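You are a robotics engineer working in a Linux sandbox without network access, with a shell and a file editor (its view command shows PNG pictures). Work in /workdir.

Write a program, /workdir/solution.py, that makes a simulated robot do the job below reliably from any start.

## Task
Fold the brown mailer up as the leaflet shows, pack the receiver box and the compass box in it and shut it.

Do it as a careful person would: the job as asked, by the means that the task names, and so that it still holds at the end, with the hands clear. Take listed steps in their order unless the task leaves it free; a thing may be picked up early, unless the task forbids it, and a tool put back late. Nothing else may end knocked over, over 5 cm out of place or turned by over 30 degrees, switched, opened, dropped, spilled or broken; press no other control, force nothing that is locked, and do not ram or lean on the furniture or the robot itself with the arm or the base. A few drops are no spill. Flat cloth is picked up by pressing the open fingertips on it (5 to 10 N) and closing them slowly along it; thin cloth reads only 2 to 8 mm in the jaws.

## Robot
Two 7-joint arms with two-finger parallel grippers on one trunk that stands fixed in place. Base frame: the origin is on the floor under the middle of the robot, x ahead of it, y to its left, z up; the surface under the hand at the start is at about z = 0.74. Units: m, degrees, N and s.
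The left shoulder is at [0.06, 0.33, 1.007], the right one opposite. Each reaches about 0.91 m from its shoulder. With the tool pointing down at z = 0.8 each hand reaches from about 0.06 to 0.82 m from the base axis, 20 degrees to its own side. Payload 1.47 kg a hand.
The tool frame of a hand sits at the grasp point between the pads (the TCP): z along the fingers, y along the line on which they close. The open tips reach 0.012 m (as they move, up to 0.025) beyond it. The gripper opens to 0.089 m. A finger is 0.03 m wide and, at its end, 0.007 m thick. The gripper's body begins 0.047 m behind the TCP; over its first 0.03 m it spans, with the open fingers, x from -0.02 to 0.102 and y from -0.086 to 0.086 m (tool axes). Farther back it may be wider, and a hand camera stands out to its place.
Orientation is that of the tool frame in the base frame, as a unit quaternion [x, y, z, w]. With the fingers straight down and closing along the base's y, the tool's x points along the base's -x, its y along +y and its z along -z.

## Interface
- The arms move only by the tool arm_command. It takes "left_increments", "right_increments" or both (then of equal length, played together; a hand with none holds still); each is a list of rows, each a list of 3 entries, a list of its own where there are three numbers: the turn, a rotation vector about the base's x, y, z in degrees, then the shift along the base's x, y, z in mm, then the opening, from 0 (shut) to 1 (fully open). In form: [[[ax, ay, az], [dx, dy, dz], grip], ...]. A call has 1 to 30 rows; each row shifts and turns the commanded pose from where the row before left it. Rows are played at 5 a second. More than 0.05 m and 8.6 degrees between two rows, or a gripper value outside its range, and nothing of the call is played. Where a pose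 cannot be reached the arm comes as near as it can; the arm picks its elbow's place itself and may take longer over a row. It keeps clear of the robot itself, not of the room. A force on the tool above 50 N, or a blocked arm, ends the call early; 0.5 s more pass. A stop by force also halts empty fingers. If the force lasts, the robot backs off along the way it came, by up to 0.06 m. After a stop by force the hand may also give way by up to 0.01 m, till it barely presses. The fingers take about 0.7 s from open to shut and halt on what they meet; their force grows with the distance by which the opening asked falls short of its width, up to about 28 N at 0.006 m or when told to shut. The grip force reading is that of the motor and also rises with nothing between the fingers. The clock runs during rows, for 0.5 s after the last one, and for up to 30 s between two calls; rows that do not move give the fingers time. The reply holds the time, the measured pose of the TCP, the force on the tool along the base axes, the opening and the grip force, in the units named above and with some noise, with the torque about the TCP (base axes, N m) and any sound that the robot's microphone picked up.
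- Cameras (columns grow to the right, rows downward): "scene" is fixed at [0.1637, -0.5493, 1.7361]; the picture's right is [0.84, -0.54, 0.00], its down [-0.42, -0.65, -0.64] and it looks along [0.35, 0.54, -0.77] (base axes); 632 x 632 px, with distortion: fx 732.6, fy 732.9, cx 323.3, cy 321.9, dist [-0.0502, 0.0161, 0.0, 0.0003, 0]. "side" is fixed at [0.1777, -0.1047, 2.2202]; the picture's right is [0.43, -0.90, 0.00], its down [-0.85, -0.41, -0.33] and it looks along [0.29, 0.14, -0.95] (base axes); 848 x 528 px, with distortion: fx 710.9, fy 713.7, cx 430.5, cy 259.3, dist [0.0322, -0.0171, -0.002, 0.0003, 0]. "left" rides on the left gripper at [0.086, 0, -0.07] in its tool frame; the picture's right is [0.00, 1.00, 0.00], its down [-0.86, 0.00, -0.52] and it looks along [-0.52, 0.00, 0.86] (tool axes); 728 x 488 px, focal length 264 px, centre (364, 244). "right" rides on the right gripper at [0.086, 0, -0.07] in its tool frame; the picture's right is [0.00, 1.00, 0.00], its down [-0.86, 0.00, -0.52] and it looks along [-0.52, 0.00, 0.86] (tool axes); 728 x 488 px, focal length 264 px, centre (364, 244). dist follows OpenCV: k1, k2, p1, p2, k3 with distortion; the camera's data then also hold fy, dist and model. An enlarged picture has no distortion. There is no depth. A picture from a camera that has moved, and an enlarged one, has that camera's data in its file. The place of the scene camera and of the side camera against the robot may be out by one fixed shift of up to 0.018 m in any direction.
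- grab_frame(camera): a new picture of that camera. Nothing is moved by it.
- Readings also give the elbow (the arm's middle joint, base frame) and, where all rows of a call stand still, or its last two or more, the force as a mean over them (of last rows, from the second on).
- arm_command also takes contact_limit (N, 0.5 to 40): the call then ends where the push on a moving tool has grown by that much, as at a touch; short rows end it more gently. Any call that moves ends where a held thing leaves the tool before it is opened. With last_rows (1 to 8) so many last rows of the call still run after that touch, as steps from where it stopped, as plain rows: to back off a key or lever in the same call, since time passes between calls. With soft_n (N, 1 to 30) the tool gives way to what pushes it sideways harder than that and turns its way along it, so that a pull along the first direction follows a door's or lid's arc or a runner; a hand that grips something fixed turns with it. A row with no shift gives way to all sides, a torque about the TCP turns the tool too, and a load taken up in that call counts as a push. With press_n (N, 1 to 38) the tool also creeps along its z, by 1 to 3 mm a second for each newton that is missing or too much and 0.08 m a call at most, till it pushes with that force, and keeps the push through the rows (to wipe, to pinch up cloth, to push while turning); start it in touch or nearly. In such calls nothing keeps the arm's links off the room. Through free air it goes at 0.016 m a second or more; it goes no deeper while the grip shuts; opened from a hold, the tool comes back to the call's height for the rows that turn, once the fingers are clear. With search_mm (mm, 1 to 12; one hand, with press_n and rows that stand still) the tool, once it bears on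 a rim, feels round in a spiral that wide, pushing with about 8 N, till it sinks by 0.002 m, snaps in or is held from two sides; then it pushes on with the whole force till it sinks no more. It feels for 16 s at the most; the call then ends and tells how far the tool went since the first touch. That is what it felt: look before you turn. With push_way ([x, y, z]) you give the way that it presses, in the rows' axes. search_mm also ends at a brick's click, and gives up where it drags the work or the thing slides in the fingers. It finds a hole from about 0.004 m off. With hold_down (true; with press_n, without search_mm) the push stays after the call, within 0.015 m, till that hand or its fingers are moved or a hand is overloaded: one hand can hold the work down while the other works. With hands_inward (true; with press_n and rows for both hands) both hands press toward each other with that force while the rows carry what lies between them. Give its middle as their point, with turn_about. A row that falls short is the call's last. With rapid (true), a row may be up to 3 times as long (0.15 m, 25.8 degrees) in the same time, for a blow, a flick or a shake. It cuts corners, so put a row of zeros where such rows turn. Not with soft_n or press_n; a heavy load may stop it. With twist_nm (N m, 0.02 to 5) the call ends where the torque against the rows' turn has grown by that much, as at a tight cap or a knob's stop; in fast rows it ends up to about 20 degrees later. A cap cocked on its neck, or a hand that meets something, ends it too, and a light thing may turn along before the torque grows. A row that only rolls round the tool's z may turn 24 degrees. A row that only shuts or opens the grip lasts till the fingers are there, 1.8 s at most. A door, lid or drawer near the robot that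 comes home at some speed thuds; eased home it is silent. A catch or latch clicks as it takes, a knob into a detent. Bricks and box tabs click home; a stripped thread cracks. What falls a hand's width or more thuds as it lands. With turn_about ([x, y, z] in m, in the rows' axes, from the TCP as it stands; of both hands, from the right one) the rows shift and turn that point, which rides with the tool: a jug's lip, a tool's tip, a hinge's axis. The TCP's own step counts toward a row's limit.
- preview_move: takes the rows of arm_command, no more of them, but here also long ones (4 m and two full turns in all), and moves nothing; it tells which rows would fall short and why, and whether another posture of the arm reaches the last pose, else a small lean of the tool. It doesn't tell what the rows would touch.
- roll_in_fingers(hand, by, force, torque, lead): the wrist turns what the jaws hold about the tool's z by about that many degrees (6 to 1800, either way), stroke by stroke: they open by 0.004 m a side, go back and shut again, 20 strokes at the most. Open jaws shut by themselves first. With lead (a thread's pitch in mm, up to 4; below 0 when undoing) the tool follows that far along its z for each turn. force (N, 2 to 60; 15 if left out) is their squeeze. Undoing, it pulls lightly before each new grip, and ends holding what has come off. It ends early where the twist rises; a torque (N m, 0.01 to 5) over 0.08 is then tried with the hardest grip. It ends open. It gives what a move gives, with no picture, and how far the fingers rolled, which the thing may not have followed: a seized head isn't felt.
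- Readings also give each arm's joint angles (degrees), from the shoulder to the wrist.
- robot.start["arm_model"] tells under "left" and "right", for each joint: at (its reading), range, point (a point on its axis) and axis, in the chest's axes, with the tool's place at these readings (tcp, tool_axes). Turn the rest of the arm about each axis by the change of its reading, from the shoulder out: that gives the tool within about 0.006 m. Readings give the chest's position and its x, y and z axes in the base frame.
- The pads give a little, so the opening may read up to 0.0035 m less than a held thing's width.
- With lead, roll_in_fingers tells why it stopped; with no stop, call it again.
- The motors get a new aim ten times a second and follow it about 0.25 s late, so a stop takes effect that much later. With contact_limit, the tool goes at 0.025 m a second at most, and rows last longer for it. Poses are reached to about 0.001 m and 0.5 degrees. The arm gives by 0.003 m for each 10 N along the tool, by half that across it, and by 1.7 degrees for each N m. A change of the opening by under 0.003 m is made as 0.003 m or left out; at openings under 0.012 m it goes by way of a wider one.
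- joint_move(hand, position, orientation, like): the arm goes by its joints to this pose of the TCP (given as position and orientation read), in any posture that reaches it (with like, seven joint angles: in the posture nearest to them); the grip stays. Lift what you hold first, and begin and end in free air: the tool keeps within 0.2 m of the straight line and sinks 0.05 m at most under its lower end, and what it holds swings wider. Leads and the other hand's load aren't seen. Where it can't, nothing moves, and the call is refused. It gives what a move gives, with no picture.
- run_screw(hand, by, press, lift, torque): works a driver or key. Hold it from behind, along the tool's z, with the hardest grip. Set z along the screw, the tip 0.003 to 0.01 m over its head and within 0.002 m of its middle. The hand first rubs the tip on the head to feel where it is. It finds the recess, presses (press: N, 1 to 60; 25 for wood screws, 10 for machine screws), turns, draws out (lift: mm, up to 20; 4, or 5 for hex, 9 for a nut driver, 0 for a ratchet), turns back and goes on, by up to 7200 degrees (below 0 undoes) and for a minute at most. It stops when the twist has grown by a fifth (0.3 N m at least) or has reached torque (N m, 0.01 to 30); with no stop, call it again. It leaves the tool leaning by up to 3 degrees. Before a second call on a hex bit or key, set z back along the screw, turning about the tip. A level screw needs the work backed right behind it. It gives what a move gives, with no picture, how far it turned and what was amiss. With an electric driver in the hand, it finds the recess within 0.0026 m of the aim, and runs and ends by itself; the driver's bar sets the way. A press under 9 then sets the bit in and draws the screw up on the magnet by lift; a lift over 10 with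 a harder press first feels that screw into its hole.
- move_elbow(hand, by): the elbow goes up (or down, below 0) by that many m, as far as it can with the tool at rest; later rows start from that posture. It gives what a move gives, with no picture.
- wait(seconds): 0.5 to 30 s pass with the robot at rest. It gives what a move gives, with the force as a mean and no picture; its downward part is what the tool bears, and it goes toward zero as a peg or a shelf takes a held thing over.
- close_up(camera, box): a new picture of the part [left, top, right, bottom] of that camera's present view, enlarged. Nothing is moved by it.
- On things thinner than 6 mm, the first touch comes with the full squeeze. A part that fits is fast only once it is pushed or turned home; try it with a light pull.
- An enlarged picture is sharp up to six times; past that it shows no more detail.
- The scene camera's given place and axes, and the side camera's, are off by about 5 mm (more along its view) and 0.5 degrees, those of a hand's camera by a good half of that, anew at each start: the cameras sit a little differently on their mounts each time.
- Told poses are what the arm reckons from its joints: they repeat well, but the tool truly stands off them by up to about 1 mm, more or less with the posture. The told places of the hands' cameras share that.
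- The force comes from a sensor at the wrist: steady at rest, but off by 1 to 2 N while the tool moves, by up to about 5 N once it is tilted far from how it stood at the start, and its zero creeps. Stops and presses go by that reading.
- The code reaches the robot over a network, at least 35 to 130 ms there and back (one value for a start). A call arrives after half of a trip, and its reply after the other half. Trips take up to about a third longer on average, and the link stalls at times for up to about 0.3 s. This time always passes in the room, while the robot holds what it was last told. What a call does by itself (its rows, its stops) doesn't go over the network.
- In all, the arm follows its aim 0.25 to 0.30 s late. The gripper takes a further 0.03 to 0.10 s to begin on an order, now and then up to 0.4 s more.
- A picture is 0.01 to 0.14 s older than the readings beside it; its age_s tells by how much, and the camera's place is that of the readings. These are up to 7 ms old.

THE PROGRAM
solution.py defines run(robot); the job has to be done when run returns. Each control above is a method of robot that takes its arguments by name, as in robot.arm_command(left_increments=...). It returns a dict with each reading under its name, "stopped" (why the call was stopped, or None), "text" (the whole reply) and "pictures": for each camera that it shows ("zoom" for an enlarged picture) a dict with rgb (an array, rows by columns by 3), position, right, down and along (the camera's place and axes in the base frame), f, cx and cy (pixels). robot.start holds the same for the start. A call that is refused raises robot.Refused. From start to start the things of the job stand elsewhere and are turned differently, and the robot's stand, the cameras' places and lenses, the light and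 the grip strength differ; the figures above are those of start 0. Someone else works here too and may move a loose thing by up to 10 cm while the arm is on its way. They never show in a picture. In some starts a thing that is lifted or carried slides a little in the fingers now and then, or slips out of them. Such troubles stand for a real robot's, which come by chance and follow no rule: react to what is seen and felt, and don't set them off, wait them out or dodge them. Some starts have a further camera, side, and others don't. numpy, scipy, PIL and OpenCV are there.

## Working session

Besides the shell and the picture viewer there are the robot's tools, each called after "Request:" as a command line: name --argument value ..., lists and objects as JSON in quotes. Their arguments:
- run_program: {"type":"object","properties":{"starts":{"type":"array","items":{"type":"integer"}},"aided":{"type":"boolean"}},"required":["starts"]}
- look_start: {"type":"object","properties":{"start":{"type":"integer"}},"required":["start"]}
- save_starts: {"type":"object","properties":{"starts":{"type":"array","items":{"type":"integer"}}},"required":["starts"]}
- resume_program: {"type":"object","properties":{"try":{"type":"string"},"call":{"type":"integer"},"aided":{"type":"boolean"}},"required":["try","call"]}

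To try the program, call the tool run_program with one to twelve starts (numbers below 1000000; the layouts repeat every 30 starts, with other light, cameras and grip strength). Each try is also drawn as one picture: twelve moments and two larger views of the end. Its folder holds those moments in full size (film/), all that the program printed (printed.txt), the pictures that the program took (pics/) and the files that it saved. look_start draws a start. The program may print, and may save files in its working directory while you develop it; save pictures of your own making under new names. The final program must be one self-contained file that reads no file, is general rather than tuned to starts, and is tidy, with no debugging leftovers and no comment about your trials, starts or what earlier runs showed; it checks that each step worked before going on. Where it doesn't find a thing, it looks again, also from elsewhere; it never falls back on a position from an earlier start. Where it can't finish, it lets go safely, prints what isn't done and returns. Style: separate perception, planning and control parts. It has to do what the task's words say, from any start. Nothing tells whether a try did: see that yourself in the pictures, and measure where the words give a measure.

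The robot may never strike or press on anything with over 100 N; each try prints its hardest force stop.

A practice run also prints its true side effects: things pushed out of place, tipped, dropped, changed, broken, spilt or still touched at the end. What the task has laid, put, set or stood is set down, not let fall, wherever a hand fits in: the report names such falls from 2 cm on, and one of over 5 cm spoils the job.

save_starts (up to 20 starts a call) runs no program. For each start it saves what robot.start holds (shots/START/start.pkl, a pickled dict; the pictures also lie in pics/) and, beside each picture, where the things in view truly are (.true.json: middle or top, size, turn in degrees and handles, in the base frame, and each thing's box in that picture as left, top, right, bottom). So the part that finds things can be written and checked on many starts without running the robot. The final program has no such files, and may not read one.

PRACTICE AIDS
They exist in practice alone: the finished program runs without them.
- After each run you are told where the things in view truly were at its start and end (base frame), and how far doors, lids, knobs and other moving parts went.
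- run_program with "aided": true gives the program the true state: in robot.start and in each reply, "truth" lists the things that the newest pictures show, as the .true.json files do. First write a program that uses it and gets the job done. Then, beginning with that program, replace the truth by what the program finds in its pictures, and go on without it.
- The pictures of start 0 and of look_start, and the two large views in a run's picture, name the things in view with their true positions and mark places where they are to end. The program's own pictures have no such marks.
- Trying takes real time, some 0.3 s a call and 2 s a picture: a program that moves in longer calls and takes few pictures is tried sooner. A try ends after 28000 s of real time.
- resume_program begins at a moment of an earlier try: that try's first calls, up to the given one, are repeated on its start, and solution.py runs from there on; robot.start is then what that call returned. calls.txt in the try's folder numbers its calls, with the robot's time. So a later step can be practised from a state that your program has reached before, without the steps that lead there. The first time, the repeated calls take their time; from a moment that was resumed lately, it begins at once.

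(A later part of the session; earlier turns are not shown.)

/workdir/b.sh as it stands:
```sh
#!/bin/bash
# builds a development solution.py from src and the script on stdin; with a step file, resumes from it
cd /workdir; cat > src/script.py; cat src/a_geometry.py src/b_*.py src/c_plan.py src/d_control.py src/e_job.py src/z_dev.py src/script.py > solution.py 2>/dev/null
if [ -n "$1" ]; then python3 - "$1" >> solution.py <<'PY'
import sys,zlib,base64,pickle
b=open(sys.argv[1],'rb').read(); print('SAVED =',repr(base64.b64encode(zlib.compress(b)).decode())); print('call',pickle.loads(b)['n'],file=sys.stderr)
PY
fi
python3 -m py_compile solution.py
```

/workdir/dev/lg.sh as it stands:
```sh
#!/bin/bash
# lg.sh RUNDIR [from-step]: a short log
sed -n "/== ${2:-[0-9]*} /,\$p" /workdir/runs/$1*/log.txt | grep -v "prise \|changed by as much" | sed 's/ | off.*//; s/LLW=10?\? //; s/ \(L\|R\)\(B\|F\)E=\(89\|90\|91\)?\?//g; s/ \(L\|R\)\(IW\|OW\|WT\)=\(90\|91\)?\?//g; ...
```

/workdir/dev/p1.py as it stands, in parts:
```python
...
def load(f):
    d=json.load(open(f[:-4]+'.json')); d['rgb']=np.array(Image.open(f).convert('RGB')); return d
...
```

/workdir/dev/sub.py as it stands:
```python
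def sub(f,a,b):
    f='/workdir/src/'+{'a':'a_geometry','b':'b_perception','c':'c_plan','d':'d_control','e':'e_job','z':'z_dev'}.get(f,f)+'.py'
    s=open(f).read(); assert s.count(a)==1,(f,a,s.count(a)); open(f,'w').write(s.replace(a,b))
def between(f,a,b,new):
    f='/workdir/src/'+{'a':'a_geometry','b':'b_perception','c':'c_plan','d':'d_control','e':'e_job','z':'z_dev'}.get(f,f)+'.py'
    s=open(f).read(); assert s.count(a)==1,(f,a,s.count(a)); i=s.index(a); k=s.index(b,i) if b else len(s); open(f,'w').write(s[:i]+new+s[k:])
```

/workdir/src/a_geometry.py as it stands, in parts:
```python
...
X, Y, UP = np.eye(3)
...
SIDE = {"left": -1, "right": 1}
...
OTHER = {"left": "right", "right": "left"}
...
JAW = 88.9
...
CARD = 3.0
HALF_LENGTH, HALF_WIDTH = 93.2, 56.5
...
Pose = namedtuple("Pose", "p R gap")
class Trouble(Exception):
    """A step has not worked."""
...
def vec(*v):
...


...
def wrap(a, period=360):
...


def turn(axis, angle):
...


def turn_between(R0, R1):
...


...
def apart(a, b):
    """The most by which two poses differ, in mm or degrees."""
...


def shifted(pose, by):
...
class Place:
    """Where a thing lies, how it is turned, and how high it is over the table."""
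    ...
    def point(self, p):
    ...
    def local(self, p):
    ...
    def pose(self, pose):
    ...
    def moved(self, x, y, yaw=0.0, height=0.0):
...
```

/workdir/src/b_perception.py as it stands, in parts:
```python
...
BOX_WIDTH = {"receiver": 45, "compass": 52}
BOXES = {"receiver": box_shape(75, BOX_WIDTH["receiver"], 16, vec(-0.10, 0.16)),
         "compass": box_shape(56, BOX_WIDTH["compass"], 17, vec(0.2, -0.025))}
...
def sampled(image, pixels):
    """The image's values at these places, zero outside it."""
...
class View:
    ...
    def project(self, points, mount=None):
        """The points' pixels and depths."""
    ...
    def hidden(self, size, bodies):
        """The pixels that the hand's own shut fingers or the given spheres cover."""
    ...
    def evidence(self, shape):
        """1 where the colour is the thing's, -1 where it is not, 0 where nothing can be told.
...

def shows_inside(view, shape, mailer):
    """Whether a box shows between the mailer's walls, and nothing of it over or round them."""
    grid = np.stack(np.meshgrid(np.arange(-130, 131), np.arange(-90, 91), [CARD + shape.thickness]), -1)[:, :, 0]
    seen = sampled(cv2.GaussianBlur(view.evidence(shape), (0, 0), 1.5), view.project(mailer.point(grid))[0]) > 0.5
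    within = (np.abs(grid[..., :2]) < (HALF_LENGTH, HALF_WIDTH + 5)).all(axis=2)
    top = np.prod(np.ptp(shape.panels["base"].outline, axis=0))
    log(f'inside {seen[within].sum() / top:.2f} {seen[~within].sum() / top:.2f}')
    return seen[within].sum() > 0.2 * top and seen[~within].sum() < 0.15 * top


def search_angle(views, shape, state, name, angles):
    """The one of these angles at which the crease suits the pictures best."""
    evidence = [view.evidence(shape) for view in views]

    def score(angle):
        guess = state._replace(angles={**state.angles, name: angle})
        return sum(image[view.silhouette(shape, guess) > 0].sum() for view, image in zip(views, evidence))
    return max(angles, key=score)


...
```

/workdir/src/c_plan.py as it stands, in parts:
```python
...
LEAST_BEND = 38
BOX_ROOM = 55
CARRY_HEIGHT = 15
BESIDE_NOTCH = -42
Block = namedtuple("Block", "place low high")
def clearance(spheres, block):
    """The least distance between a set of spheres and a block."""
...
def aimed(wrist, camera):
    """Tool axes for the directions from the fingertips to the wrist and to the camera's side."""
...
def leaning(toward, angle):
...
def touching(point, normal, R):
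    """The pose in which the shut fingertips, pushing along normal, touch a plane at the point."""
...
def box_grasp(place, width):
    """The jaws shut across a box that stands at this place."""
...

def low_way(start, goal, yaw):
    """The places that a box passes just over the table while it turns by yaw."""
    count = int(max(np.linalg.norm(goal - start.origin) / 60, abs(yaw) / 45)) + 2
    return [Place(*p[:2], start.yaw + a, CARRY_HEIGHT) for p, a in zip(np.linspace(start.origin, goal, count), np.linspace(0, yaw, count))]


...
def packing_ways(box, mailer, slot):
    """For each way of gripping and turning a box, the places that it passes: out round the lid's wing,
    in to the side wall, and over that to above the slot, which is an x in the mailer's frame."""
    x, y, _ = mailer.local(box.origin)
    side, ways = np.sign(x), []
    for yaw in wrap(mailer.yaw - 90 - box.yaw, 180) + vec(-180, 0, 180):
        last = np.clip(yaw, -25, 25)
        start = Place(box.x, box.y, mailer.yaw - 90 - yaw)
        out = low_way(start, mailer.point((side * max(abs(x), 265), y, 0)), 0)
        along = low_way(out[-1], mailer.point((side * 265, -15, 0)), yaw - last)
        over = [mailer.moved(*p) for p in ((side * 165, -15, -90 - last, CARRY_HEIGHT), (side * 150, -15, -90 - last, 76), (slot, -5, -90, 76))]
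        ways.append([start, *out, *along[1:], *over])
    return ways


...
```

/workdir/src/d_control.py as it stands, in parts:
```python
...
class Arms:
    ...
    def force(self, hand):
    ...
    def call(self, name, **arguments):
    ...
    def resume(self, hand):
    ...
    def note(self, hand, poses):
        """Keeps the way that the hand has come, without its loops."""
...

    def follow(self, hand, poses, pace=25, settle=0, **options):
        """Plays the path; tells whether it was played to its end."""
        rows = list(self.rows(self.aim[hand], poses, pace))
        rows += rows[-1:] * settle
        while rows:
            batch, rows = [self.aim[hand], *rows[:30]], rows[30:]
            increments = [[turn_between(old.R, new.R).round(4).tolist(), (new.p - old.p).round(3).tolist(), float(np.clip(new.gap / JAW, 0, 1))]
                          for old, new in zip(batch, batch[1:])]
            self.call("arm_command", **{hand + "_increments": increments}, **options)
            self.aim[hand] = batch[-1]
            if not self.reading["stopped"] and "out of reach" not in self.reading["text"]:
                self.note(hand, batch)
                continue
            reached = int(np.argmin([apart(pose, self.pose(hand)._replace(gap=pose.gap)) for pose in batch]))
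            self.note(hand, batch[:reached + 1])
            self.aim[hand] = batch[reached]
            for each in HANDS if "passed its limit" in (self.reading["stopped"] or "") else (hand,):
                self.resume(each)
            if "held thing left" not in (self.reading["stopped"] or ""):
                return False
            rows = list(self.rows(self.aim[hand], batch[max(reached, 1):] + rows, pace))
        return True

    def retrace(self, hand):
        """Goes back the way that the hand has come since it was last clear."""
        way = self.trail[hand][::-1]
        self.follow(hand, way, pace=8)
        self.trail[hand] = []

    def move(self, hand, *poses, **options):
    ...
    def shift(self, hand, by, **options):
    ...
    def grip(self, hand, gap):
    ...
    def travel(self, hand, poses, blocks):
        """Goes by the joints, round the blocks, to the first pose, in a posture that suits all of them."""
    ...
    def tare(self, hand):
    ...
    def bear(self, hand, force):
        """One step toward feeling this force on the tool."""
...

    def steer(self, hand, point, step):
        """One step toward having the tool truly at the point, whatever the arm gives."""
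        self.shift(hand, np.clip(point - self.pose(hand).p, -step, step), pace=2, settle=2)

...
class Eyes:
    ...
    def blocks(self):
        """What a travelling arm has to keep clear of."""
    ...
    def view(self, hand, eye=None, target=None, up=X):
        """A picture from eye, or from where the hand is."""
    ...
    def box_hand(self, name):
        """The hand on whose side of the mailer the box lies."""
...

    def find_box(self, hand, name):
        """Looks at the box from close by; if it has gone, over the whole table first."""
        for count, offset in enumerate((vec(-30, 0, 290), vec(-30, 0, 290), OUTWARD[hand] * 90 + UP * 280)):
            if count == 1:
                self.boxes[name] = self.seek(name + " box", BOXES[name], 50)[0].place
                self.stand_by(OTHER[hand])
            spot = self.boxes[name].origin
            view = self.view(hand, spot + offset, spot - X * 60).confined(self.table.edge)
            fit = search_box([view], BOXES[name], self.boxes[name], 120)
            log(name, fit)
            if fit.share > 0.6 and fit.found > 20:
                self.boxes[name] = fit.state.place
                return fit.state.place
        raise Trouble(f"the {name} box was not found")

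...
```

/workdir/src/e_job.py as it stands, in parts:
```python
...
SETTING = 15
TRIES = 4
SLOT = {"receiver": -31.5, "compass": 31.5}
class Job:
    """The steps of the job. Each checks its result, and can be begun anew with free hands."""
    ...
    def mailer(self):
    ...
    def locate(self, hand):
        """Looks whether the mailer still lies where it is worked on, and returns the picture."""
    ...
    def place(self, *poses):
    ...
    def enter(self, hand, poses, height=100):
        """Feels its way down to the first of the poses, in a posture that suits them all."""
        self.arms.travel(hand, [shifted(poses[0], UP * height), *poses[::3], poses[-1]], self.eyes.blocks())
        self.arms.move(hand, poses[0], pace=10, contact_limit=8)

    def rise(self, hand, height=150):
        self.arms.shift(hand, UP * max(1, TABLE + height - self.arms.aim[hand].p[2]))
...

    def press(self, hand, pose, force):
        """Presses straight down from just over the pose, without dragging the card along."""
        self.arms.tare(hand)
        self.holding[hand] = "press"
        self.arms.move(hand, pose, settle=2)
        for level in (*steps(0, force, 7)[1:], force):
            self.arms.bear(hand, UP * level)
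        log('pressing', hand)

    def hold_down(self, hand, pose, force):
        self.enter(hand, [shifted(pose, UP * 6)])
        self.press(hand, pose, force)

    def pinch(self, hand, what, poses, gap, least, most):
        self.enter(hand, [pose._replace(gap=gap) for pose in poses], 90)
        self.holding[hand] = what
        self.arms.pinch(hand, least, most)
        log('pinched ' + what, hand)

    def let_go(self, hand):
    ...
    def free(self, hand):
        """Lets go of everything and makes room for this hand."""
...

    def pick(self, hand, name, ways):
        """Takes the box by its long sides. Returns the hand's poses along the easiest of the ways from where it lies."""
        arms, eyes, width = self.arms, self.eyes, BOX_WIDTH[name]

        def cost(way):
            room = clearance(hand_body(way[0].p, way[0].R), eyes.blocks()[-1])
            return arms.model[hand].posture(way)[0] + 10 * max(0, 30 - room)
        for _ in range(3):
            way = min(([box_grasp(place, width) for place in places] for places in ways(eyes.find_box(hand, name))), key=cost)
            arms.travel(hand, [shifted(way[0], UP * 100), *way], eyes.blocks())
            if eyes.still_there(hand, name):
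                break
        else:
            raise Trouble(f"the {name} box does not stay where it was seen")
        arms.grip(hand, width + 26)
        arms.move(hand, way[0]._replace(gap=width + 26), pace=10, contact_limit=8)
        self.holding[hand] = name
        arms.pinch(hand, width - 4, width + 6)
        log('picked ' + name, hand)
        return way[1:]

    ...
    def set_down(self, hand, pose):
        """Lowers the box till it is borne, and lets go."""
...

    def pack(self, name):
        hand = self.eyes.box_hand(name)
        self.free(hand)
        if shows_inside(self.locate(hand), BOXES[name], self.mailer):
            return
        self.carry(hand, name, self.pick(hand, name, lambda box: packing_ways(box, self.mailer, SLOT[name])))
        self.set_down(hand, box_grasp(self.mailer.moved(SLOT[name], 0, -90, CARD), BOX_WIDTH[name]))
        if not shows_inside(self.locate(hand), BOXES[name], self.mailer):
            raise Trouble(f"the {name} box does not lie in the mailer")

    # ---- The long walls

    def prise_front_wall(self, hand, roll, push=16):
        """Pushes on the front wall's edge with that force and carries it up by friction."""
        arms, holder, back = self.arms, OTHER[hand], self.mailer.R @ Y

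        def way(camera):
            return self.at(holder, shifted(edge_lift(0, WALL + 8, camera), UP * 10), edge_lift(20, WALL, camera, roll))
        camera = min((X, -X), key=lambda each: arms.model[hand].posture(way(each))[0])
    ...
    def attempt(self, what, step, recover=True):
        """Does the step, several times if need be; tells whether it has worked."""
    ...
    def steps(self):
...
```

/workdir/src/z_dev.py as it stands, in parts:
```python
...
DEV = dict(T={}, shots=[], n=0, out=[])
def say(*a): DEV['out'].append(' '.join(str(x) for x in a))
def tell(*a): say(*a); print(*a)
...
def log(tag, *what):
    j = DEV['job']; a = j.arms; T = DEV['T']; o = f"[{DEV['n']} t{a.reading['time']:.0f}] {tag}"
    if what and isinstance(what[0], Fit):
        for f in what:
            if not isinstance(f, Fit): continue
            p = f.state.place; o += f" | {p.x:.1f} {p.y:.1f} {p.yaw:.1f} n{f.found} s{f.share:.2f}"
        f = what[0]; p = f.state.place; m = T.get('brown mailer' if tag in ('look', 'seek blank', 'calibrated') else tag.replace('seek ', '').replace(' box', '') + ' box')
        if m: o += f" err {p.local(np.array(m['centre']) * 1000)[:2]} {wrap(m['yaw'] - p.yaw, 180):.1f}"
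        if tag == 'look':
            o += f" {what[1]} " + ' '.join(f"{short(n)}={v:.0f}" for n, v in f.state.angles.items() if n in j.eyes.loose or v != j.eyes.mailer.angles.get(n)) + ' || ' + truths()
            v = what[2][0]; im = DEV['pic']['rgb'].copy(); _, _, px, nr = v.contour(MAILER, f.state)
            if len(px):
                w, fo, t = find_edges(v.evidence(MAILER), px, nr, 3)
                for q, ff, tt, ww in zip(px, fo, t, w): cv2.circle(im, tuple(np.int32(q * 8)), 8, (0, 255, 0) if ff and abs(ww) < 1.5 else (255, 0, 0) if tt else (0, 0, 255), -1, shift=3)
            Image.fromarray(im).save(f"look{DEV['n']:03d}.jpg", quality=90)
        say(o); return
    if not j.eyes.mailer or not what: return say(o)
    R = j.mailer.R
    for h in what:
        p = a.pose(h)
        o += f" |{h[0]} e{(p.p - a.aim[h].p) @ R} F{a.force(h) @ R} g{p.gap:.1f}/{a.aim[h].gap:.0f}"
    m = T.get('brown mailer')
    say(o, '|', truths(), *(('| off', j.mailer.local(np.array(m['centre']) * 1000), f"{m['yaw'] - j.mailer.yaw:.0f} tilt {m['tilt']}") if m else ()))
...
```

```bash
cd /workdir; dev/lg.sh 061_start44 13 190; echo; dev/lg.sh 061_start38 17 210; echo; dev/lg.sh 061_start43 3 190 | head -12; grep -h -B3 "slipped" runs/061_start{37,42}/log.txt | cut -c1-150
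```

```text
== 13 pack the receiver box [407]
[418 t992] look | 519.2 0.6 -89.1 n222 s0.92 err [1.6 -1.2] 0.1 left back=90 lid=-2 LW=2 RW=1 || BW=90 FW=90 LIW=92 LLW=2 LWT=88 RIW=89?
[418 t992] inside 0.00 0.00
[423 t1000] receiver | 530.1 391.9 27.5 n56 s0.98 err [0.4 -1.3] 0.5
[426 t1006] receiver | 530.9 393.0 27.8 n40 s0.83 err [-0.8 -1.8] 0.2
[429 t1015] picked receiver |l e[0.1 0.3 -0. ] F[-0.1 0.1 -0.3] g44.4/0 | BW=90 FW=90? LIW=92 LLW=2 LWT=88 RIW=89?
 STOPPED [436] stopped in row 3 (left hand): the held thing left the tool; the commanded pose is now the measured one
[439 t1028] TROUBLE the receiver box slipped out |l e[0.1 0. -0.1] F[-0.2 -0.1 -0.9] g30.1/30 |r e[-0.4 0. 0.3] F[0.3 -0.1 -0.4] g0.0/0 | BW=90 FW=90 LIW=92 LLW=2 LWT=88 RIW=89
[448 t1042] look | 519.1 0.2 -89.2 n249 s0.95 err [1.2 -1.1] 0.2 right back=91 lid=-2 LW=2 RW=1 || BW=90 FW=90 LIW=92? LLW=2? LWT=88 RIW=89
[456 t1055] look | 519.4 0.6 -89.0 n220 s0.92 err [1.6 -1.4] 0.0 left back=91 lid=-2 LW=2 RW=1 || BW=90 FW=90 LIW=92 LLW=2 LWT=88 RIW=89?
[456 t1055] inside 0.00 0.07
[461 t1062] receiver | 501.8 150.1 25.3 n51 s0.96 err [-0.3 -1.1] 0.7
[466 t1072] receiver | 502.1 150.9 25.6 n39 s0.81 err [-0.9 -1.7] 0.4
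 MOVED [468] receiver box [0.502, 0.149, 0.748] [0.551, 0.184, 0.748] -154.0
[469 t1081] TROUBLE the left jaws shut to 0.0 mm |l e[-0.1 0.1 -0.5] F[0.1 -0. -0.6] g0.0/0 |r e[-0.4 -0.2 0. ] F[0.4 -0.1 -0.3] g0.0/0 | BW=90 FW=90 LIW=92 LLW=2 LWT=87 RIW=89
[481 t1106] look | 520.0 -2.0 -89.5 n256 s0.96 err [1. -1.] 0.5 right back=90 lid=-2 LW=2 RW=0 || BW=90 FW=90 LIW=92? LLW=2? LWT=87 RIW=89
[489 t1119] look | 520.1 -1.9 -89.3 n220 s0.92 err [1.1 -1.1] 0.3 left back=91 lid=-2 LW=2 RW=1 || BW=90 FW=90 LIW=92 LLW=2 LWT=87 RIW=89?
[489 t1119] inside 0.00 0.00
[494 t1126] receiver | 551.7 185.1 25.5 n48 s1.00 err [-1.1 -0.7] 0.5
[499 t1132] receiver | 552.1 184.9 25.6 n31 s0.65 err [-1.4 -0.3] 0.4
[510 t1151] look | 520.6 -3.0 -90.8 n237 s0.93 err [1. -0.6] -0.2 right back=91 lid=-2 LW=3 RW=-0 || BW=90 FW=90 LIW=92? LLW=2? LWT=87 RIW=89
[518 t1164] look | 520.7 -3.1 -90.5 n241 s0.91 err [0.9 -0.7] -0.5 left back=90 lid=-2 LW=2 RW=0 || BW=90 FW=90 LIW=92 LLW=2 LWT=87 RIW=89?
[518 t1164] inside 0.00 0.00
[523 t1170] receiver | 550.8 185.2 25.2 n59 s1.00 err [-0.4 -1.2] 0.8
[528 t1177] receiver | 552.0 184.9 25.5 n32 s0.67 err [-1.2 -0.4] 0.5
TROUBLE [534] gave up
[534 t1189] end |l e[0.2 0.2 -0.5] F[0.1 0. -0.1] g0.0/0 |r e[-0.6 -0.7 -0.3] F[0. -0.1 -0.1] g0.0/0 | BW=90 FW=90 LIW=92 LLW=3 LWT=87 RIW=89

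== 17 fold the right wing [523]
[534 t1180] look | 531.7 -1.5 -91.9 n244 s0.97 err [-0.4 -0.7] -0.1 left back=90 lid=-2 LW=91 RW=-1 tuck=64 || BW=90 FW=90 LLW=85 LWT=88 RIW=88? RWT=92 TF=64
[540 t1197] pinched side |l e[-0.8 -0.4 0.7] F[-0.7 0.1 -0.3] g9.6/0 | BW=90 FW=90 LIW=92 LLW=85 LWT=88 RIW=88 RWT=92 TF=64
[545 t1203] look | 531.4 0.8 -92.1 n202 s0.97 err [0.8 -0.4] 0.1 right back=91 lid=-2 LW=86 RW=-1 tuck=64 || BW=90 FW=90 LIW=92 LLW=85 LWT=89 RIW=88? RWT=92 TF=64
[552 t1237] wing set |r e[0.3 -1. -0.1] F[0.7 -0.8 0.1] g0.0/0 |l e[-1. 0. 0.5] F[-1.3 1.1 -0.3] g9.6/0 | BW=90? FW=90 LIW=92 LLW=85 LWT=88 lid=-2 RIW=88 RLW=147 RWT=92 TF=64?
[558 t1248] look | 531.3 1.1 -92.3 n205 s0.96 err [1.1 -0.3] 0.3 right back=91 lid=-2 LW=86 RW=73 tuck=64 || BW=90 FW=90 LIW=92 LLW=85 LWT=88 RIW=88? RLW=88 RWT=92 TF=64
== 18 shut the lid [558]
[570 t1275] pressing |l e[0.7 1.4 5.3] F[0.3 -0.4 10.9] g0.0/0 | BW=90 FW=90 LIW=92 LLW=85 LWT=88 RIW=88? RLW=88 RWT=92 TF=64
[576 t1293] shutting |r e[0.1 0.3 0.8] F[-0.8 1. 3.8] g85.8/85 |l e[0.6 1.4 5.3] F[0.1 -0.4 10.9] g0.0/0 | BW=90 FW=90 LIW=92 LLW=88 LWT=88 lid=51 RIW=88? RLW=88 RWT=92 TF=64
 STOPPED [577] stopped in row 17 (right hand): the held thing left the tool; the commanded pose is now the measured one
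[578 t1299] shutting |r e[-0.7 0.3 -0.1] F[-0.7 -0.5 3. ] g45.1/44 |l e[0.1 2.2 6.2] F[-0.5 0.7 2.8] g0.0/0 | BW=90? FW=90 LIW=92 LLW=88 LWT=88 lid=66 RIW=88? RLW=88 RWT=92 TF=111
 MOVED [579] receiver box [0.533, 0.038, 0.751] [0.526, 0.035, 0.751] 176.0
 MOVED [579] compass box [0.53, -0.03, 0.751] [0.52, -0.032, 0.751] 176.0
[579 t1303] shutting |r e[-1.2 4.7 4.6] F[1.2 3.6 7.7] g86.7/85 |l e[0.4 1.6 5.3] F[-0.5 -0.5 0. ] g0.0/0 | BW=90? FW=90 LIW=92 LLW=89 LWT=88 lid=85 RIW=88? RLW=89 RWT=92 TF=56
[593 t1340] look | 521.3 -2.1 -94.2 n155 s0.80 err [0.9 -0.2] 0.2 right back=92 lid=53 LW=85 RW=73 tuck=90 || BW=91 FW=91 LIW=92? LLW=88 LWT=88 lid=54 RIW=88 RLW=88 RWT=92 TF=56
[593 t1340] TROUBLE the lid stands at 53 degrees |l e[-0.4 -0.7 -0.7] F[0.8 -0.8 -0.1] g0.0/0 |r e[-0.1 0.1 0.1] F[-0.2 -0.1 0.6] g0.0/0 | BW=91 FW=91 LIW=92? LLW=88 LWT=88 lid=54 RIW=88 RLW=88 RWT=92 TF=56
[601 t1353] look | 520.5 -2.0 -94.1 n157 s0.81 err [0.9 0.5] 0.1 right back=91 lid=54 LW=85 RW=73 tuck=90 || BW=91 FW=91 LIW=92? LLW=88 LWT=88 lid=54 RIW=88 RLW=88 RWT=92 TF=56
[610 t1373] pressing |l e[1.1 1.3 5.2] F[-0.8 -1.2 11.3] g0.0/0 | BW=91 FW=91 LIW=92 LLW=88 LWT=88 lid=54 RIW=88? RLW=88 RWT=92 TF=56
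[616 t1391] shutting |r e[-0.6 0.7 -0.4] F[-0.6 0.3 0.4] g84.8/85 |l e[0.9 1.5 5.2] F[0.2 0. 11.1] g0.0/0 | BW=91 FW=91 LIW=92 LLW=88 LWT=88 lid=54 RIW=88? RLW=88 RWT=92 TF=57
[617 t1396] shutting |r e[-0.8 -0.6 0.8] F[-0.7 -2.4 1.5] g44.8/44 |l e[0.9 1.5 5.2] F[0.3 0.1 11.2] g0.0/0 | BW=91 FW=91 LIW=92 LLW=88 LWT=88 lid=70 RIW=88? RLW=88 RWT=92 TF=108
[618 t1400] shutting |r e[-0.9 1.2 1.3] F[-0.6 0.3 3.4] g85.8/85 |l e[1.1 1.3 5.1] F[0.3 0. 11.3] g0.0/0 | BW=91? FW=89 LIW=92 LLW=89 LWT=88 lid=92 RIW=88? RLW=89 RWT=92 TF=88
[632 t1437] look | 520.6 -2.0 -94.5 n180 s0.99 err [1.1 -0.5] 0.5 right back=92 lid=84 LW=85 RW=74 tuck=90 || BW=91 FW=89 LIW=92? LLW=89 LWT=88 lid=92 RIW=88 RLW=89 TF=88
DONE BW=91 FW=89 LIW=92 LLW=89 LWT=88 lid=92 RIW=88 RLW=89 TF=88

== 3 raise the front wall [42]
[46 t87] look | 510.1 91.7 -18.0 n322 s0.98 err [0.8 0.6] 0.0 left || 
[56 t106] pressing |l e[6.5 -0.1 16.4] F[0.2 0.1 27.7] g0.0/0 | 
[59 t111] look | 510.7 90.9 -18.0 n264 s0.98 err [0.3 0.2] -0.0 right || 
[82 t154] look | 511.2 91.5 -18.0 n212 s0.97 err [-0.3 0.5] 0.0 right front=19 || FW=20
[96 t190] look | 512.0 91.0 -18.1 n303 s0.98 err [0. 0.] 0.1 right front=22 || FW=20
[99 t193] receiver | 488.9 423.0 50.1 n63 s1.00 err [0.7 -0.9] -0.1
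[102 t198] compass | 687.1 -234.0 40.6 n61 s1.00 err [1.4 -1.2] 0.4
[106 t205] look | 511.4 91.1 -17.9 n324 s0.98 err [0.6 0.1] -0.1 left front=19 || FW=20
[116 t224] pressing |l e[6.3 -0.2 15.4] F[-0.9 0.9 28.7] g0.0/0 | FW=20
[119 t229] look | 512.4 90.5 -17.9 n208 s0.98 err [-0.5 0.3] -0.1 right front=19 || FW=20
[125 t263] overfolded |r e[0.3 -2.8 1.4] F[-0.7 -7. 3.5] g23.9/24 |l e[6.4 0.3 15.4] F[-0.8 1. 28.1] g0.0/0 | FW=141 LFE=-13 RFE=-13
[428 t952] receiver | 599.8 400.7 -52.3 n31 s0.65 err [ 0.9 -1.6] 0.3
[431 t960] picked receiver |l e[ 0.1 -0.  -0.2] F[-0.2 -0.3 -0.1] g44.5/0 | BW=89 FW=89? LBE=90 LFE=90 LIW=90 LLW=9 LOW=90 LWT=89 RBE=90? RFE=90 RIW=8
   STOPPED [434] stopped in row 4 (left hand): the held thing left the tool; the commanded pose is now the measured one
[437 t967] TROUBLE the receiver box slipped out |l e[0.1 0.2 0.6] F[ 0.2 -0.2 -0.3] g30.1/30 |r e[-0.6 -0.6  0.6] F[-0.1  0.1  0.1] g0.0/0 | BW=89 FW=
--
[435 t958] compass | 598.9 -392.3 44.0 n42 s1.00 err [0.3 0.2] -0.0
[438 t966] picked compass |r e[-0.2 -1.   0.7] F[ 0.3  0.3 -0.2] g52.0/0 | BW=89 FW=89? LBE=90? LFE=90? LIW=90? LLW=10? LOW=90? LWT=89? RBE=90 RFE=90 
   STOPPED [445] stopped in row 3 (right hand): the held thing left the tool; the commanded pose is now the measured one
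[448 t979] TROUBLE the compass box slipped out |l e[ 0.2  0.3 -0.1] F[0.2 0.2 0.2] g0.0/0 |r e[-0.2 -0.6 -0.9] F[ 0.5  0.4 -0.5] g30.0/30 | BW=89 FW=8
```

```bash
cd /workdir && grep -A3 "^\[82 " runs/061_start43/log.txt | cut -c1-330; grep -h "STOPPED" runs/061_*/log.txt | sed 's/\[[0-9]*\]//; s/row [0-9]*/row/' | sort | uniq -c; grep -B1 -A1 "held thing" runs/061_*/log.txt | grep -v "^--" | sed 's/ |.*//' | cut -c10-120; grep -h -A4 "slipped" runs/061_start42/log.txt | cut -c1-100; grep -c "^\[.*prise" runs/061_*/log.txt; ls runs/061_start43/film | head -20
```

```text
[82 t154] look | 511.2 91.5 -18.0 n212 s0.97 err [-0.3  0.5] 0.0 right front=19 || FW=20
   STOPPED [85] stopped in row 8 (right hand): the force on the tool changed by as much as was asked; the commanded pose now l
[85 t163] TROUBLE the right hand was stopped: stopped in row 8 (right hand): the force on the tool changed by as much as was asked; the commanded pose now lies on the row's line, as far along as the tool got |l e[ 7.3  1.8 15.2] F[-0.9 -0.2  2.3] g0.0/0 |r e[0. 0. 0.] F[-0.1 -0.1  1. ] g23.9/24 | FW=20 | off [-0.  -0.5  1. ] 0 t
[96 t190] look | 512.0 91.0 -18.1 n303 s0.98 err [0. 0.] 0.1 right front=22 || FW=20
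     11    STOPPED  stopped in row (left hand): the force on the tool changed by as much as was asked; the commanded pose now l
      6    STOPPED  stopped in row (left hand): the force on the tool changed by as much as was asked; the commanded pose now li
      2    STOPPED  stopped in row (left hand): the held thing left the tool; the commanded pose is now the measured one
     11    STOPPED  stopped in row (right hand): the force on the tool changed by as much as was asked; the commanded pose now 
      9    STOPPED  stopped in row (right hand): the force on the tool changed by as much as was asked; the commanded pose now l
     16    STOPPED  stopped in row (right hand): the held thing left the tool; the commanded pose is now the measured one
start30/log.txt-[155 t347] set
start30/log.txt:   STOPPED [158] stopped in row 5 (right hand): the held thing left the tool; the commanded pos
start30/log.txt-[167 t371] look
start32/log.txt-[159 t353] set
start32/log.txt:   STOPPED [162] stopped in row 5 (right hand): the held thing left the tool; the commanded pos
start32/log.txt-[171 t378] look
start33/log.txt-[176 t379] set
start33/log.txt:   STOPPED [180] stopped in row 3 (right hand): the held thing left the tool; the commanded pos
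start33/log.txt-[188 t401] look
start34/log.txt-[157 t348] set
start34/log.txt:   STOPPED [161] stopped in row 3 (right hand): the held thing left the tool; the commanded pos
start34/log.txt-[169 t373] look
start36/log.txt-[179 t388] set
start36/log.txt:   STOPPED [183] stopped in row 3 (right hand): the held thing left the tool; the commanded pos
start36/log.txt-[191 t410] look
start37/log.txt-[164 t357] set
start37/log.txt:   STOPPED [168] stopped in row 3 (right hand): the held thing left the tool; the commanded pos
start37/log.txt-[176 t380] look
start37/log.txt-[431 t960] picked receiver
start37/log.txt:   STOPPED [434] stopped in row 4 (left hand): the held thing left the tool; the commanded pose
start37/log.txt-[437 t967] TROUBLE the receiver box slipped out
start38/log.txt-[156 t344] set
start38/log.txt:   STOPPED [159] stopped in row 5 (right hand): the held thing left the tool; the commanded pos
start38/log.txt-[168 t367] look
start38/log.txt-[367 t835] lifted
start38/log.txt:   STOPPED [368] stopped in row 27 (right hand): the held thing left the tool; the commanded po
start38/log.txt-[369 t843] roll 160
start38/log.txt-[576 t1293] shutting
start38/log.txt:   STOPPED [577] stopped in row 17 (right hand): the held thing left the tool; the commanded po
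start38/log.txt-[578 t1299] shutting
start39/log.txt-[156 t356] set
start39/log.txt:   STOPPED [160] stopped in row 3 (right hand): the held thing left the tool; the commanded pos
start39/log.txt-[168 t383] look
start40/log.txt-[160 t357] set
start40/log.txt:   STOPPED [164] stopped in row 3 (right hand): the held thing left the tool; the commanded pos
start40/log.txt-[172 t382] look
start42/log.txt-[137 t313] set
start42/log.txt:   STOPPED [140] stopped in row 5 (right hand): the held thing left the tool; the commanded pos
start42/log.txt-[149 t335] look
start42/log.txt-[438 t966] picked compass
start42/log.txt:   STOPPED [445] stopped in row 3 (right hand): the held thing left the tool; the commanded pos
start42/log.txt-[448 t979] TROUBLE the compass box slipped out
start43/log.txt-[193 t437] set
start43/log.txt:   STOPPED [196] stopped in row 5 (right hand): the held thing left the tool; the commanded pos
start43/log.txt-[205 t465] look
start43/log.txt-[405 t958] lifted
start43/log.txt:   STOPPED [406] stopped in row 27 (right hand): the held thing left the tool; the commanded po
start43/log.txt-[407 t966] roll 160
start44/log.txt-[156 t369] set
start44/log.txt:   STOPPED [160] stopped in row 3 (right hand): the held thing left the tool; the commanded pos
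start44/log.txt-[168 t396] look
start44/log.txt-[429 t1015] picked receiver
start44/log.txt:   STOPPED [436] stopped in row 3 (left hand): the held thing left the tool; the commanded pose
start44/log.txt-[439 t1028] TROUBLE the receiver box slipped out
[448 t979] TROUBLE the compass box slipped out |l e[ 0.2  0.3 -0.1] F[0.2 0.2 0.2] g0.0/0 |r e[-0.2 
[457 t994] look | 527.4 -23.5 -90.5 n245 s0.96 err [ 0.5 -0.4] 0.5 right back=90 lid=-0 LW=10 RW=1 |
[462 t1000] look | 527.6 -23.5 -90.6 n232 s0.97 err [ 0.5 -0.6] 0.6 right back=90 lid=-1 LW=10 RW=1 
[462 t1000] inside 0.00 0.02
[467 t1005] compass | 506.9 -181.0 154.3 n50 s0.96 err [-1.4  0.4] -0.3
runs/061_start30/log.txt:10
runs/061_start32/log.txt:10
runs/061_start33/log.txt:10
runs/061_start34/log.txt:10
runs/061_start36/log.txt:20
runs/061_start37/log.txt:10
runs/061_start38/log.txt:10
runs/061_start39/log.txt:10
runs/061_start40/log.txt:10
runs/061_start42/log.txt:10
runs/061_start43/log.txt:10
runs/061_start44/log.txt:10
00_0s.png
01_42s.png
02_95s.png
03_138s.png
04_224s.png
05_327s.png
06_512s.png
07_713s.png
08_880s.png
09_1027s.png
10_1282s.png
11_1480s.png
```

```bash
cd /workdir && cp -r src src_bak61 && cat > /tmp/e.py <<'EOF'
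exec(open('/workdir/dev/sub.py').read())
between('b','def shows_inside(','def search_angle','''def spot_inside(view, shape, mailer):
    """Where a box shows between the mailer's walls, in its frame; None unless all of it is there."""
    grid = np.stack(np.meshgrid(np.arange(-130, 131), np.arange(-90, 91), [CARD + shape.thickness]), -1)[:, :, 0]
    seen = sampled(cv2.GaussianBlur(view.evidence(shape), (0, 0), 1.5), view.project(mailer.point(grid))[0]) > 0.5
    within = (np.abs(grid[..., :2]) < (HALF_LENGTH, HALF_WIDTH + 5)).all(axis=2)
    top = np.prod(np.ptp(shape.panels["base"].outline, axis=0))
    log(f'inside {seen[within].sum() / top:.2f} {seen[~within].sum() / top:.2f}', *([] if not seen.any() else [np.percentile(grid[seen], (3, 97), axis=0).mean(axis=0)]))
    if seen[within].sum() < 0.2 * top or seen[~within].sum() > 0.15 * top:
        return None
    return np.percentile(grid[seen & within], (3, 97), axis=0).mean(axis=0) * (1, 1, 0)


''')
sub('z',"    if not j.eyes.mailer or not what: return say(o)","    if tag.startswith('inside'): return say(o, *what, *(f\"| {n[0]} {j.mailer.local(np.array(T[n + ' box']['centre']) * 1000)} y{T[n + ' box']['yaw'] - j.mailer.yaw:.0f} t{T[n + ' box'].get('tilt')}\" for n in BOXES if n + ' box' in T))\n    if not j.eyes.mailer or not what: return say(o)")
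sub('c','''def low_way(start, goal, yaw):''','''def box_touch(spot):
    """The fingertips low over a spot in or beside the mailer, leaning away from its walls and its lid."""
    away = spot - np.clip(spot, vec(-HALF_LENGTH, -HALF_WIDTH, 0), vec(HALF_LENGTH, HALF_WIDTH, 0))
    if away.any():
        return touching(spot + UP * 10, -UP, aimed(leaning(away, 25), away))
    return touching(np.clip(spot, (-55, -25, 12), (55, 20, 12)), -UP, aimed(leaning(-Y, 12), -Y))


def low_way(start, goal, yaw):''')
sub('c','BOX_ROOM = 55\n','BOX_ROOM = 55\nLANE = 265\n')
sub('c','max(abs(x), 265)','max(abs(x), LANE)'); sub('c','side * 265','side * LANE')

# control
between('d','    def follow(self','    def retrace','''    def follow(self, hand, poses, pace=25, settle=0, **options):
        """Plays the path; tells whether it was played to its end."""
        rows = list(self.rows(self.aim[hand], poses, pace))
        rows += rows[-1:] * settle
        while rows:
            batch, rows, borne = [self.aim[hand], *rows[:30]], rows[30:], self.force(OTHER[hand])
            increments = [[turn_between(old.R, new.R).round(4).tolist(), (new.p - old.p).round(3).tolist(), float(np.clip(new.gap / JAW, 0, 1))]
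                          for old, new in zip(batch, batch[1:])]
            self.call("arm_command", **{hand + "_increments": increments}, **options)
            self.aim[hand], stop = batch[-1], self.reading["stopped"] or ""
            if not stop and "out of reach" not in self.reading["text"]:
                self.note(hand, batch)
                continue
            reached = int(np.argmin([apart(pose, self.pose(hand)._replace(gap=pose.gap)) for pose in batch]))
            self.note(hand, batch[:reached + 1])
            self.aim[hand] = batch[reached]
            self.resume(hand)
            if "passed its limit" in stop:
                self.resume(OTHER[hand])
            elif stop and borne[2] - self.force(OTHER[hand])[2] > 5:
                # A stop also takes the push off the hand that holds the work down.
                self.resume(OTHER[hand])
                self.load(OTHER[hand], borne[2])
            if "held thing left" not in stop:
                return False
            rows = list(self.rows(self.aim[hand], batch[max(reached, 1):] + rows, pace))
        return True

''')
sub('d','''    def steer(self''','''    def load(self, hand, force):
        """Bears down with this force, step by step, so that what lies under the tool is not dragged along."""
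        for level in (*steps(0, force, 7)[1:], force):
            self.bear(hand, UP * level)

    def steer(self''')
sub('d','''            if fit.share > 0.6 and fit.found > 20:
                self.boxes''','''            if fit.share > 0.6 and fit.found > 20 or self.cramped(fit.state.place) and fit.found > 10:
                self.boxes''')
sub('d','''    def find_box(self, hand, name):
        """Looks at the box from close by; if it has gone, over the whole table first."""''','''    def cramped(self, box):
        """Whether the open hand would meet the standing lid or a wall at this place."""
        return "back" in self.mailer.angles and clearance(np.array([[*box.origin, 100]]), self.blocks()[-1]) < 0

    def find_box(self, hand, name):
        """Looks at the box from close by; if it has gone, over the whole table first.
        Next to the mailer it may lean or be half hidden."""''')

# job
sub('e','TRIES = 4','TRIES = 6')
sub('e','''        self.arms.move(hand, poses[0], pace=10, contact_limit=8)

    def rise''','''        if not self.arms.follow(hand, poses[:1], pace=10, contact_limit=8) and apart(self.arms.aim[hand], poses[0]) > 5:
            raise Trouble(f"the {hand} hand met something on its way down")

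    def rise''')
between('e','    def press(self','    def pinch(self','''    def hold_down(self, hand, pose, force):
        self.enter(hand, [shifted(pose, UP * 6)])
        self.arms.tare(hand)
        self.holding[hand] = "press"
        self.arms.move(hand, pose, settle=2)
        self.arms.load(hand, force)
        log('pressing', hand)

''')
sub('e','''    def pick(self, hand, name, ways):''','''    def slide(self, hand, spot, goal):
        """Puts the fingertips on the box that lies at this spot of the mailer's frame, and slides it to the goal."""
        arms = self.arms
        touch, end = self.place(box_touch(spot), shifted(box_touch(spot), goal - spot))
        arms.travel(hand, [shifted(touch, UP * 120), touch, end], self.eyes.blocks())
        arms.tare(hand)
        arms.follow(hand, [touch], pace=6, contact_limit=3)
        self.holding[hand] = "press"
        arms.load(hand, 4)
        log('touching', hand)
        arms.shift(hand, end.p - touch.p, pace=8)
        log('slid box', hand)
        self.let_go(hand)

    def draw_out(self, hand, name):
        """Finds the box, and slides it to where there is room to grip it."""
        for _ in range(4):
            box = self.eyes.find_box(hand, name)
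            if not self.eyes.cramped(box):
                return box
            spot = self.mailer.local(box.origin) * (1, 1, 0)
            goal = vec(SIDE[hand] * LANE, spot[1], 0)
            self.slide(hand, spot, goal)
            self.eyes.boxes[name] = Place(*self.mailer.point((spot + goal) / 2)[:2], box.yaw)
        raise Trouble(f"the {name} box does not come away from the mailer")

    def pick(self, hand, name, ways):''')
sub('e','ways(eyes.find_box(hand, name))','ways(self.draw_out(hand, name))')
between('e','    def pack(self','    # ---- The long walls','''    def pack(self, name):
        """Puts the box into its half of the mailer, clear of where the wings and the tuck flap go down."""
        hand, slot = self.eyes.box_hand(name), X * SLOT[name]
        self.free(hand)
        for count in range(5):
            spot = spot_inside(self.locate(hand), BOXES[name], self.mailer)
            if spot is None:
                self.carry(hand, name, self.pick(hand, name, lambda box: packing_ways(box, self.mailer, SLOT[name])))
                self.set_down(hand, box_grasp(self.mailer.moved(SLOT[name], 0, -90, CARD), BOX_WIDTH[name]))
            elif np.linalg.norm(spot - slot) < 12 or count > 2:
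                return
            else:
                self.slide(hand, spot, slot)
        raise Trouble(f"the {name} box does not lie in the mailer")

''')
EOF
python3 /tmp/e.py; grep -n "self.press(\|shows_inside" src/*.py
cat > dev/drop_exp.py <<'EOF'
def script(j, first):
    arms, eyes = j.arms, j.eyes
    real = Job.carry
    def where(name):
        eyes.view("left"); t = DEV['T'][name + ' box']
        return f"{j.mailer.local(np.array(t['centre']) * 1000)} yaw {t['yaw'] - j.mailer.yaw:.0f} tilt {t.get('tilt')}"
    for name, x, z in DROPS:
        done = []
        def carry(self, hand, name, way):
            if done: return real(self, hand, name, way)
            done.append(1)
            real(self, hand, name, way[:-2])
            if z > 50:
                arms.move(hand, way[-2]); a, b = way[-2], way[-1]
                t = (150 - x) / (150 - 31.5); n = 5
                rows = [Pose(a.p + (b.p - a.p) * k / n, turn(UP, turn_between(a.R, b.R)[2] * k / n) @ a.R, 0.0 if k / n <= t else 80.0) for k in (t * n, min(n, t * n + 1), min(n, t * n + 1.5))]
                arms.move(hand, *rows, settle=2)
            else:
                p = way[-3]; s = SIDE[hand]
                arms.move(hand, shifted(p, j.mailer.R @ vec(-s * (165 - x), -z, 0))); arms.grip(hand, 70)
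            eyes.boxes[name] = Place(*arms.pose(hand).p[:2], 0)
            self.let_go(hand)
            raise Trouble('dropped on purpose')
        Job.carry = carry
        say('== 99 drop', name, x, z)
        ok = j.attempt('pack', partial(j.pack, name))
        Job.carry = real
        tell(name, x, z, ok, where(name))
        if not ok: return
        # out again, by the truth
        hand = eyes.box_hand(name) if 0 else {'receiver': 'left', 'compass': 'right'}[name]
        t = DEV['T'][name + ' box']; s = SIDE[hand]
        if t['centre'][2] > .754: return
        yaw = j.mailer.yaw - 90 + wrap(t['yaw'] - j.mailer.yaw + 90, 90)
        across = abs(wrap(t['yaw'] - yaw, 180)) > 45
        w = {'receiver': 75 if across else 45, 'compass': 54}[name]
        box = Place(t['centre'][0] * 1000, t['centre'][1] * 1000, yaw, CARD)
        j.free(hand)
        if (name, x, z) == DROPS[-1]: return
        j.pinch(hand, name, [box_grasp(box, w)], min(88, w + 14), 30, 80)
        way = [box_grasp(p, w) for p in (box.moved(0, 0, 0, 76), j.mailer.moved(s * 165, -15, -90 - 20 * s, 78), j.mailer.moved(s * 290, -15, -90 - 30 * s, 15))]
        arms.move(hand, *way); j.set_down(hand, shifted(way[-1], -UP * 15)); eyes.boxes[name] = j.mailer.moved(s * 290, -15)
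EOF
(cat dev/drop_exp.py; echo "DROPS = [('receiver', 150, -20), ('receiver', 130, 76), ('receiver', 105, 76), ('receiver', 90, 76), ('receiver', 75, 76), ('receiver', 55, 76)]") | ./b.sh runs/061_start44/step13.pkl
```

```text
call 407
```

Request:
resume_program --try "runs/061_start44" --call 407 --aided true

```text
start 44: the program ran to its end; ended at 1646 s after 351 calls; force stops 0; side effects: dx mailer left roll is still touched; dx receiver was dropped, not set down; receiver box was let fall 7 cm into its place; picture: runs/062_start44/film.png
truly, at the start (base frame, m): brown mailer middle [0.543, 0.124, 0.741], turned -56.0 degrees; receiver box middle [0.531, 0.391, 0.748], turned -152.0 degrees; brown mailer inside top [0.547, 0.127, 0.743], turned -56.0 degrees; compass box middle [0.55, -0.223, 0.748], turned -30.0 degrees; brown mailer right front ear middle [0.537, -0.018, 0.741], turned to -0.0 degrees (shut 90.0, open 0.0); brown mailer front wall middle [0.472, 0.076, 0.741], turned to 0.0 degrees (shut 90.0, open 0.0); brown mailer left inner wall middle [0.438, 0.28, 0.741], turned to 0.0 degrees (shut 90.0, open 0.0); brown mailer left wall top middle [0.456, 0.254, 0.741], turned to 0.0 degrees (shut 90.0, open 0.0); brown mailer left front ear middle [0.409, 0.172, 0.741], turned to -0.0 degrees (shut 90.0, open 0.0); brown mailer left outer wall middle [0.474, 0.226, 0.741], turned to -0.0 degrees (shut 90.0, open 0.0); brown mailer right outer wall middle [0.612, 0.022, 0.741], turned to -0.0 degrees (shut 90.0, open 0.0); brown mailer right wall top middle [0.63, -0.005, 0.741], turned to 0.0 degrees (shut 90.0, open 0.0); brown mailer right inner wall middle [0.648, -0.032, 0.741], turned to 0.0 degrees (shut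 90.0, open 0.0); brown mailer left back ear middle [0.549, 0.267, 0.741], turned to 0.0 degrees (shut 90.0, open 0.0); brown mailer right back ear middle [0.678, 0.076, 0.741], turned to 0.0 degrees (shut 90.0, open 0.0); brown mailer back wall middle [0.615, 0.172, 0.741], turned to -0.0 degrees (shut 90.0, open 0.0)
truly, at the end (base frame, m): brown mailer middle [0.522, -0.025, 0.741], turned -89.0 degrees; receiver box middle [0.521, 0.022, 0.751], turned 3.0 degrees; brown mailer inside top [0.526, -0.025, 0.743], turned -89.0 degrees; compass box middle [0.688, -0.237, 0.748], turned -30.0 degrees; brown mailer left wall top middle [0.521, 0.065, 0.801], turned to 87.4 degrees (shut 90.0, open 0.0); brown mailer left inner wall middle [0.521, 0.061, 0.772], turned to 91.9 degrees (shut 90.0, open 0.0); brown mailer left outer wall middle [0.52, 0.069, 0.771], turned to 89.5 degrees (shut 90.0, open 0.0); brown mailer left front ear middle [0.489, 0.065, 0.77], turned to 89.5 degrees (shut 90.0, open 0.0); brown mailer left back ear middle [0.552, 0.066, 0.77], turned to 89.5 degrees (shut 90.0, open 0.0); brown mailer lid middle [0.58, -0.024, 0.855], turned to -0.6 degrees (shut 90.0, open 0.0); brown mailer front wall middle [0.465, -0.026, 0.771], turned to 89.6 degrees (shut 90.0, open 0.0); brown mailer back wall middle [0.579, -0.024, 0.771], turned to 89.5 degrees (shut 90.0, open 0.0); brown mailer left lid wing middle [0.577, 0.079, 0.856], turned to 2.5 degrees (shut 90.0, open 0.0); brown mailer right wall top middle [0.523, -0.115, 0.801], turned to 90.0 degrees (shut 90.0, open 0.0); brown mailer right inner wall middle [0.523, -0.111, 0.772], turned to 89.3 degrees (shut 90.0, open 0.0); brown mailer tuck flap middle [0.581, -0.024, 0.936], turned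 to -0.0 degrees (shut 90.0, open 0.0)
truly, parts that move: brown mailer right front ear turns from 90 (shut) to 0 (open) degrees: -0 at the start, -21.6 to 151.7 on the way, 89.5 at the end; brown mailer front wall turns from 90 (shut) to 0 (open) degrees: 0 at the start, 0 to 144.1 on the way, 89.6 at the end; brown mailer left inner wall turns from 90 (shut) to 0 (open) degrees: 0 at the start, -0.1 to 109.2 on the way, 91.9 at the end; brown mailer left wall top turns from 90 (shut) to 0 (open) degrees: 0 at the start, -0.1 to 97.8 on the way, 87.4 at the end; brown mailer left front ear turns from 90 (shut) to 0 (open) degrees: -0 at the start, -21.6 to 150.9 on the way, 89.5 at the end; brown mailer left outer wall turns from 90 (shut) to 0 (open) degrees: -0 at the start, -2.1 to 90.4 on the way, 89.5 at the end; brown mailer right outer wall turns from 90 (shut) to 0 (open) degrees: -0 at the start, -0 to 90.4 on the way, 89.5 at the end; brown mailer right wall top turns from 90 (shut) to 0 (open) degrees: 0 at the start, -0.7 to 99.4 on the way, 90 at the end
Trying to pack: dropped on purpose.
Trying to pack: the receiver box slipped out.
receiver 150 -20 True [-31.6  -2.2  11. ] yaw -90 tilt 0
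Trying to pack: dropped on purpose.
receiver 130 76 True [-30.8  -2.5  11. ] yaw 90 tilt 0
Trying to pack: dropped on purpose.
receiver 105 76 True [-45.7  -1.5  11. ] yaw 92 tilt 180
TROUBLE [758] the left hand met something on its way down
real 578 s, cpu 49
```

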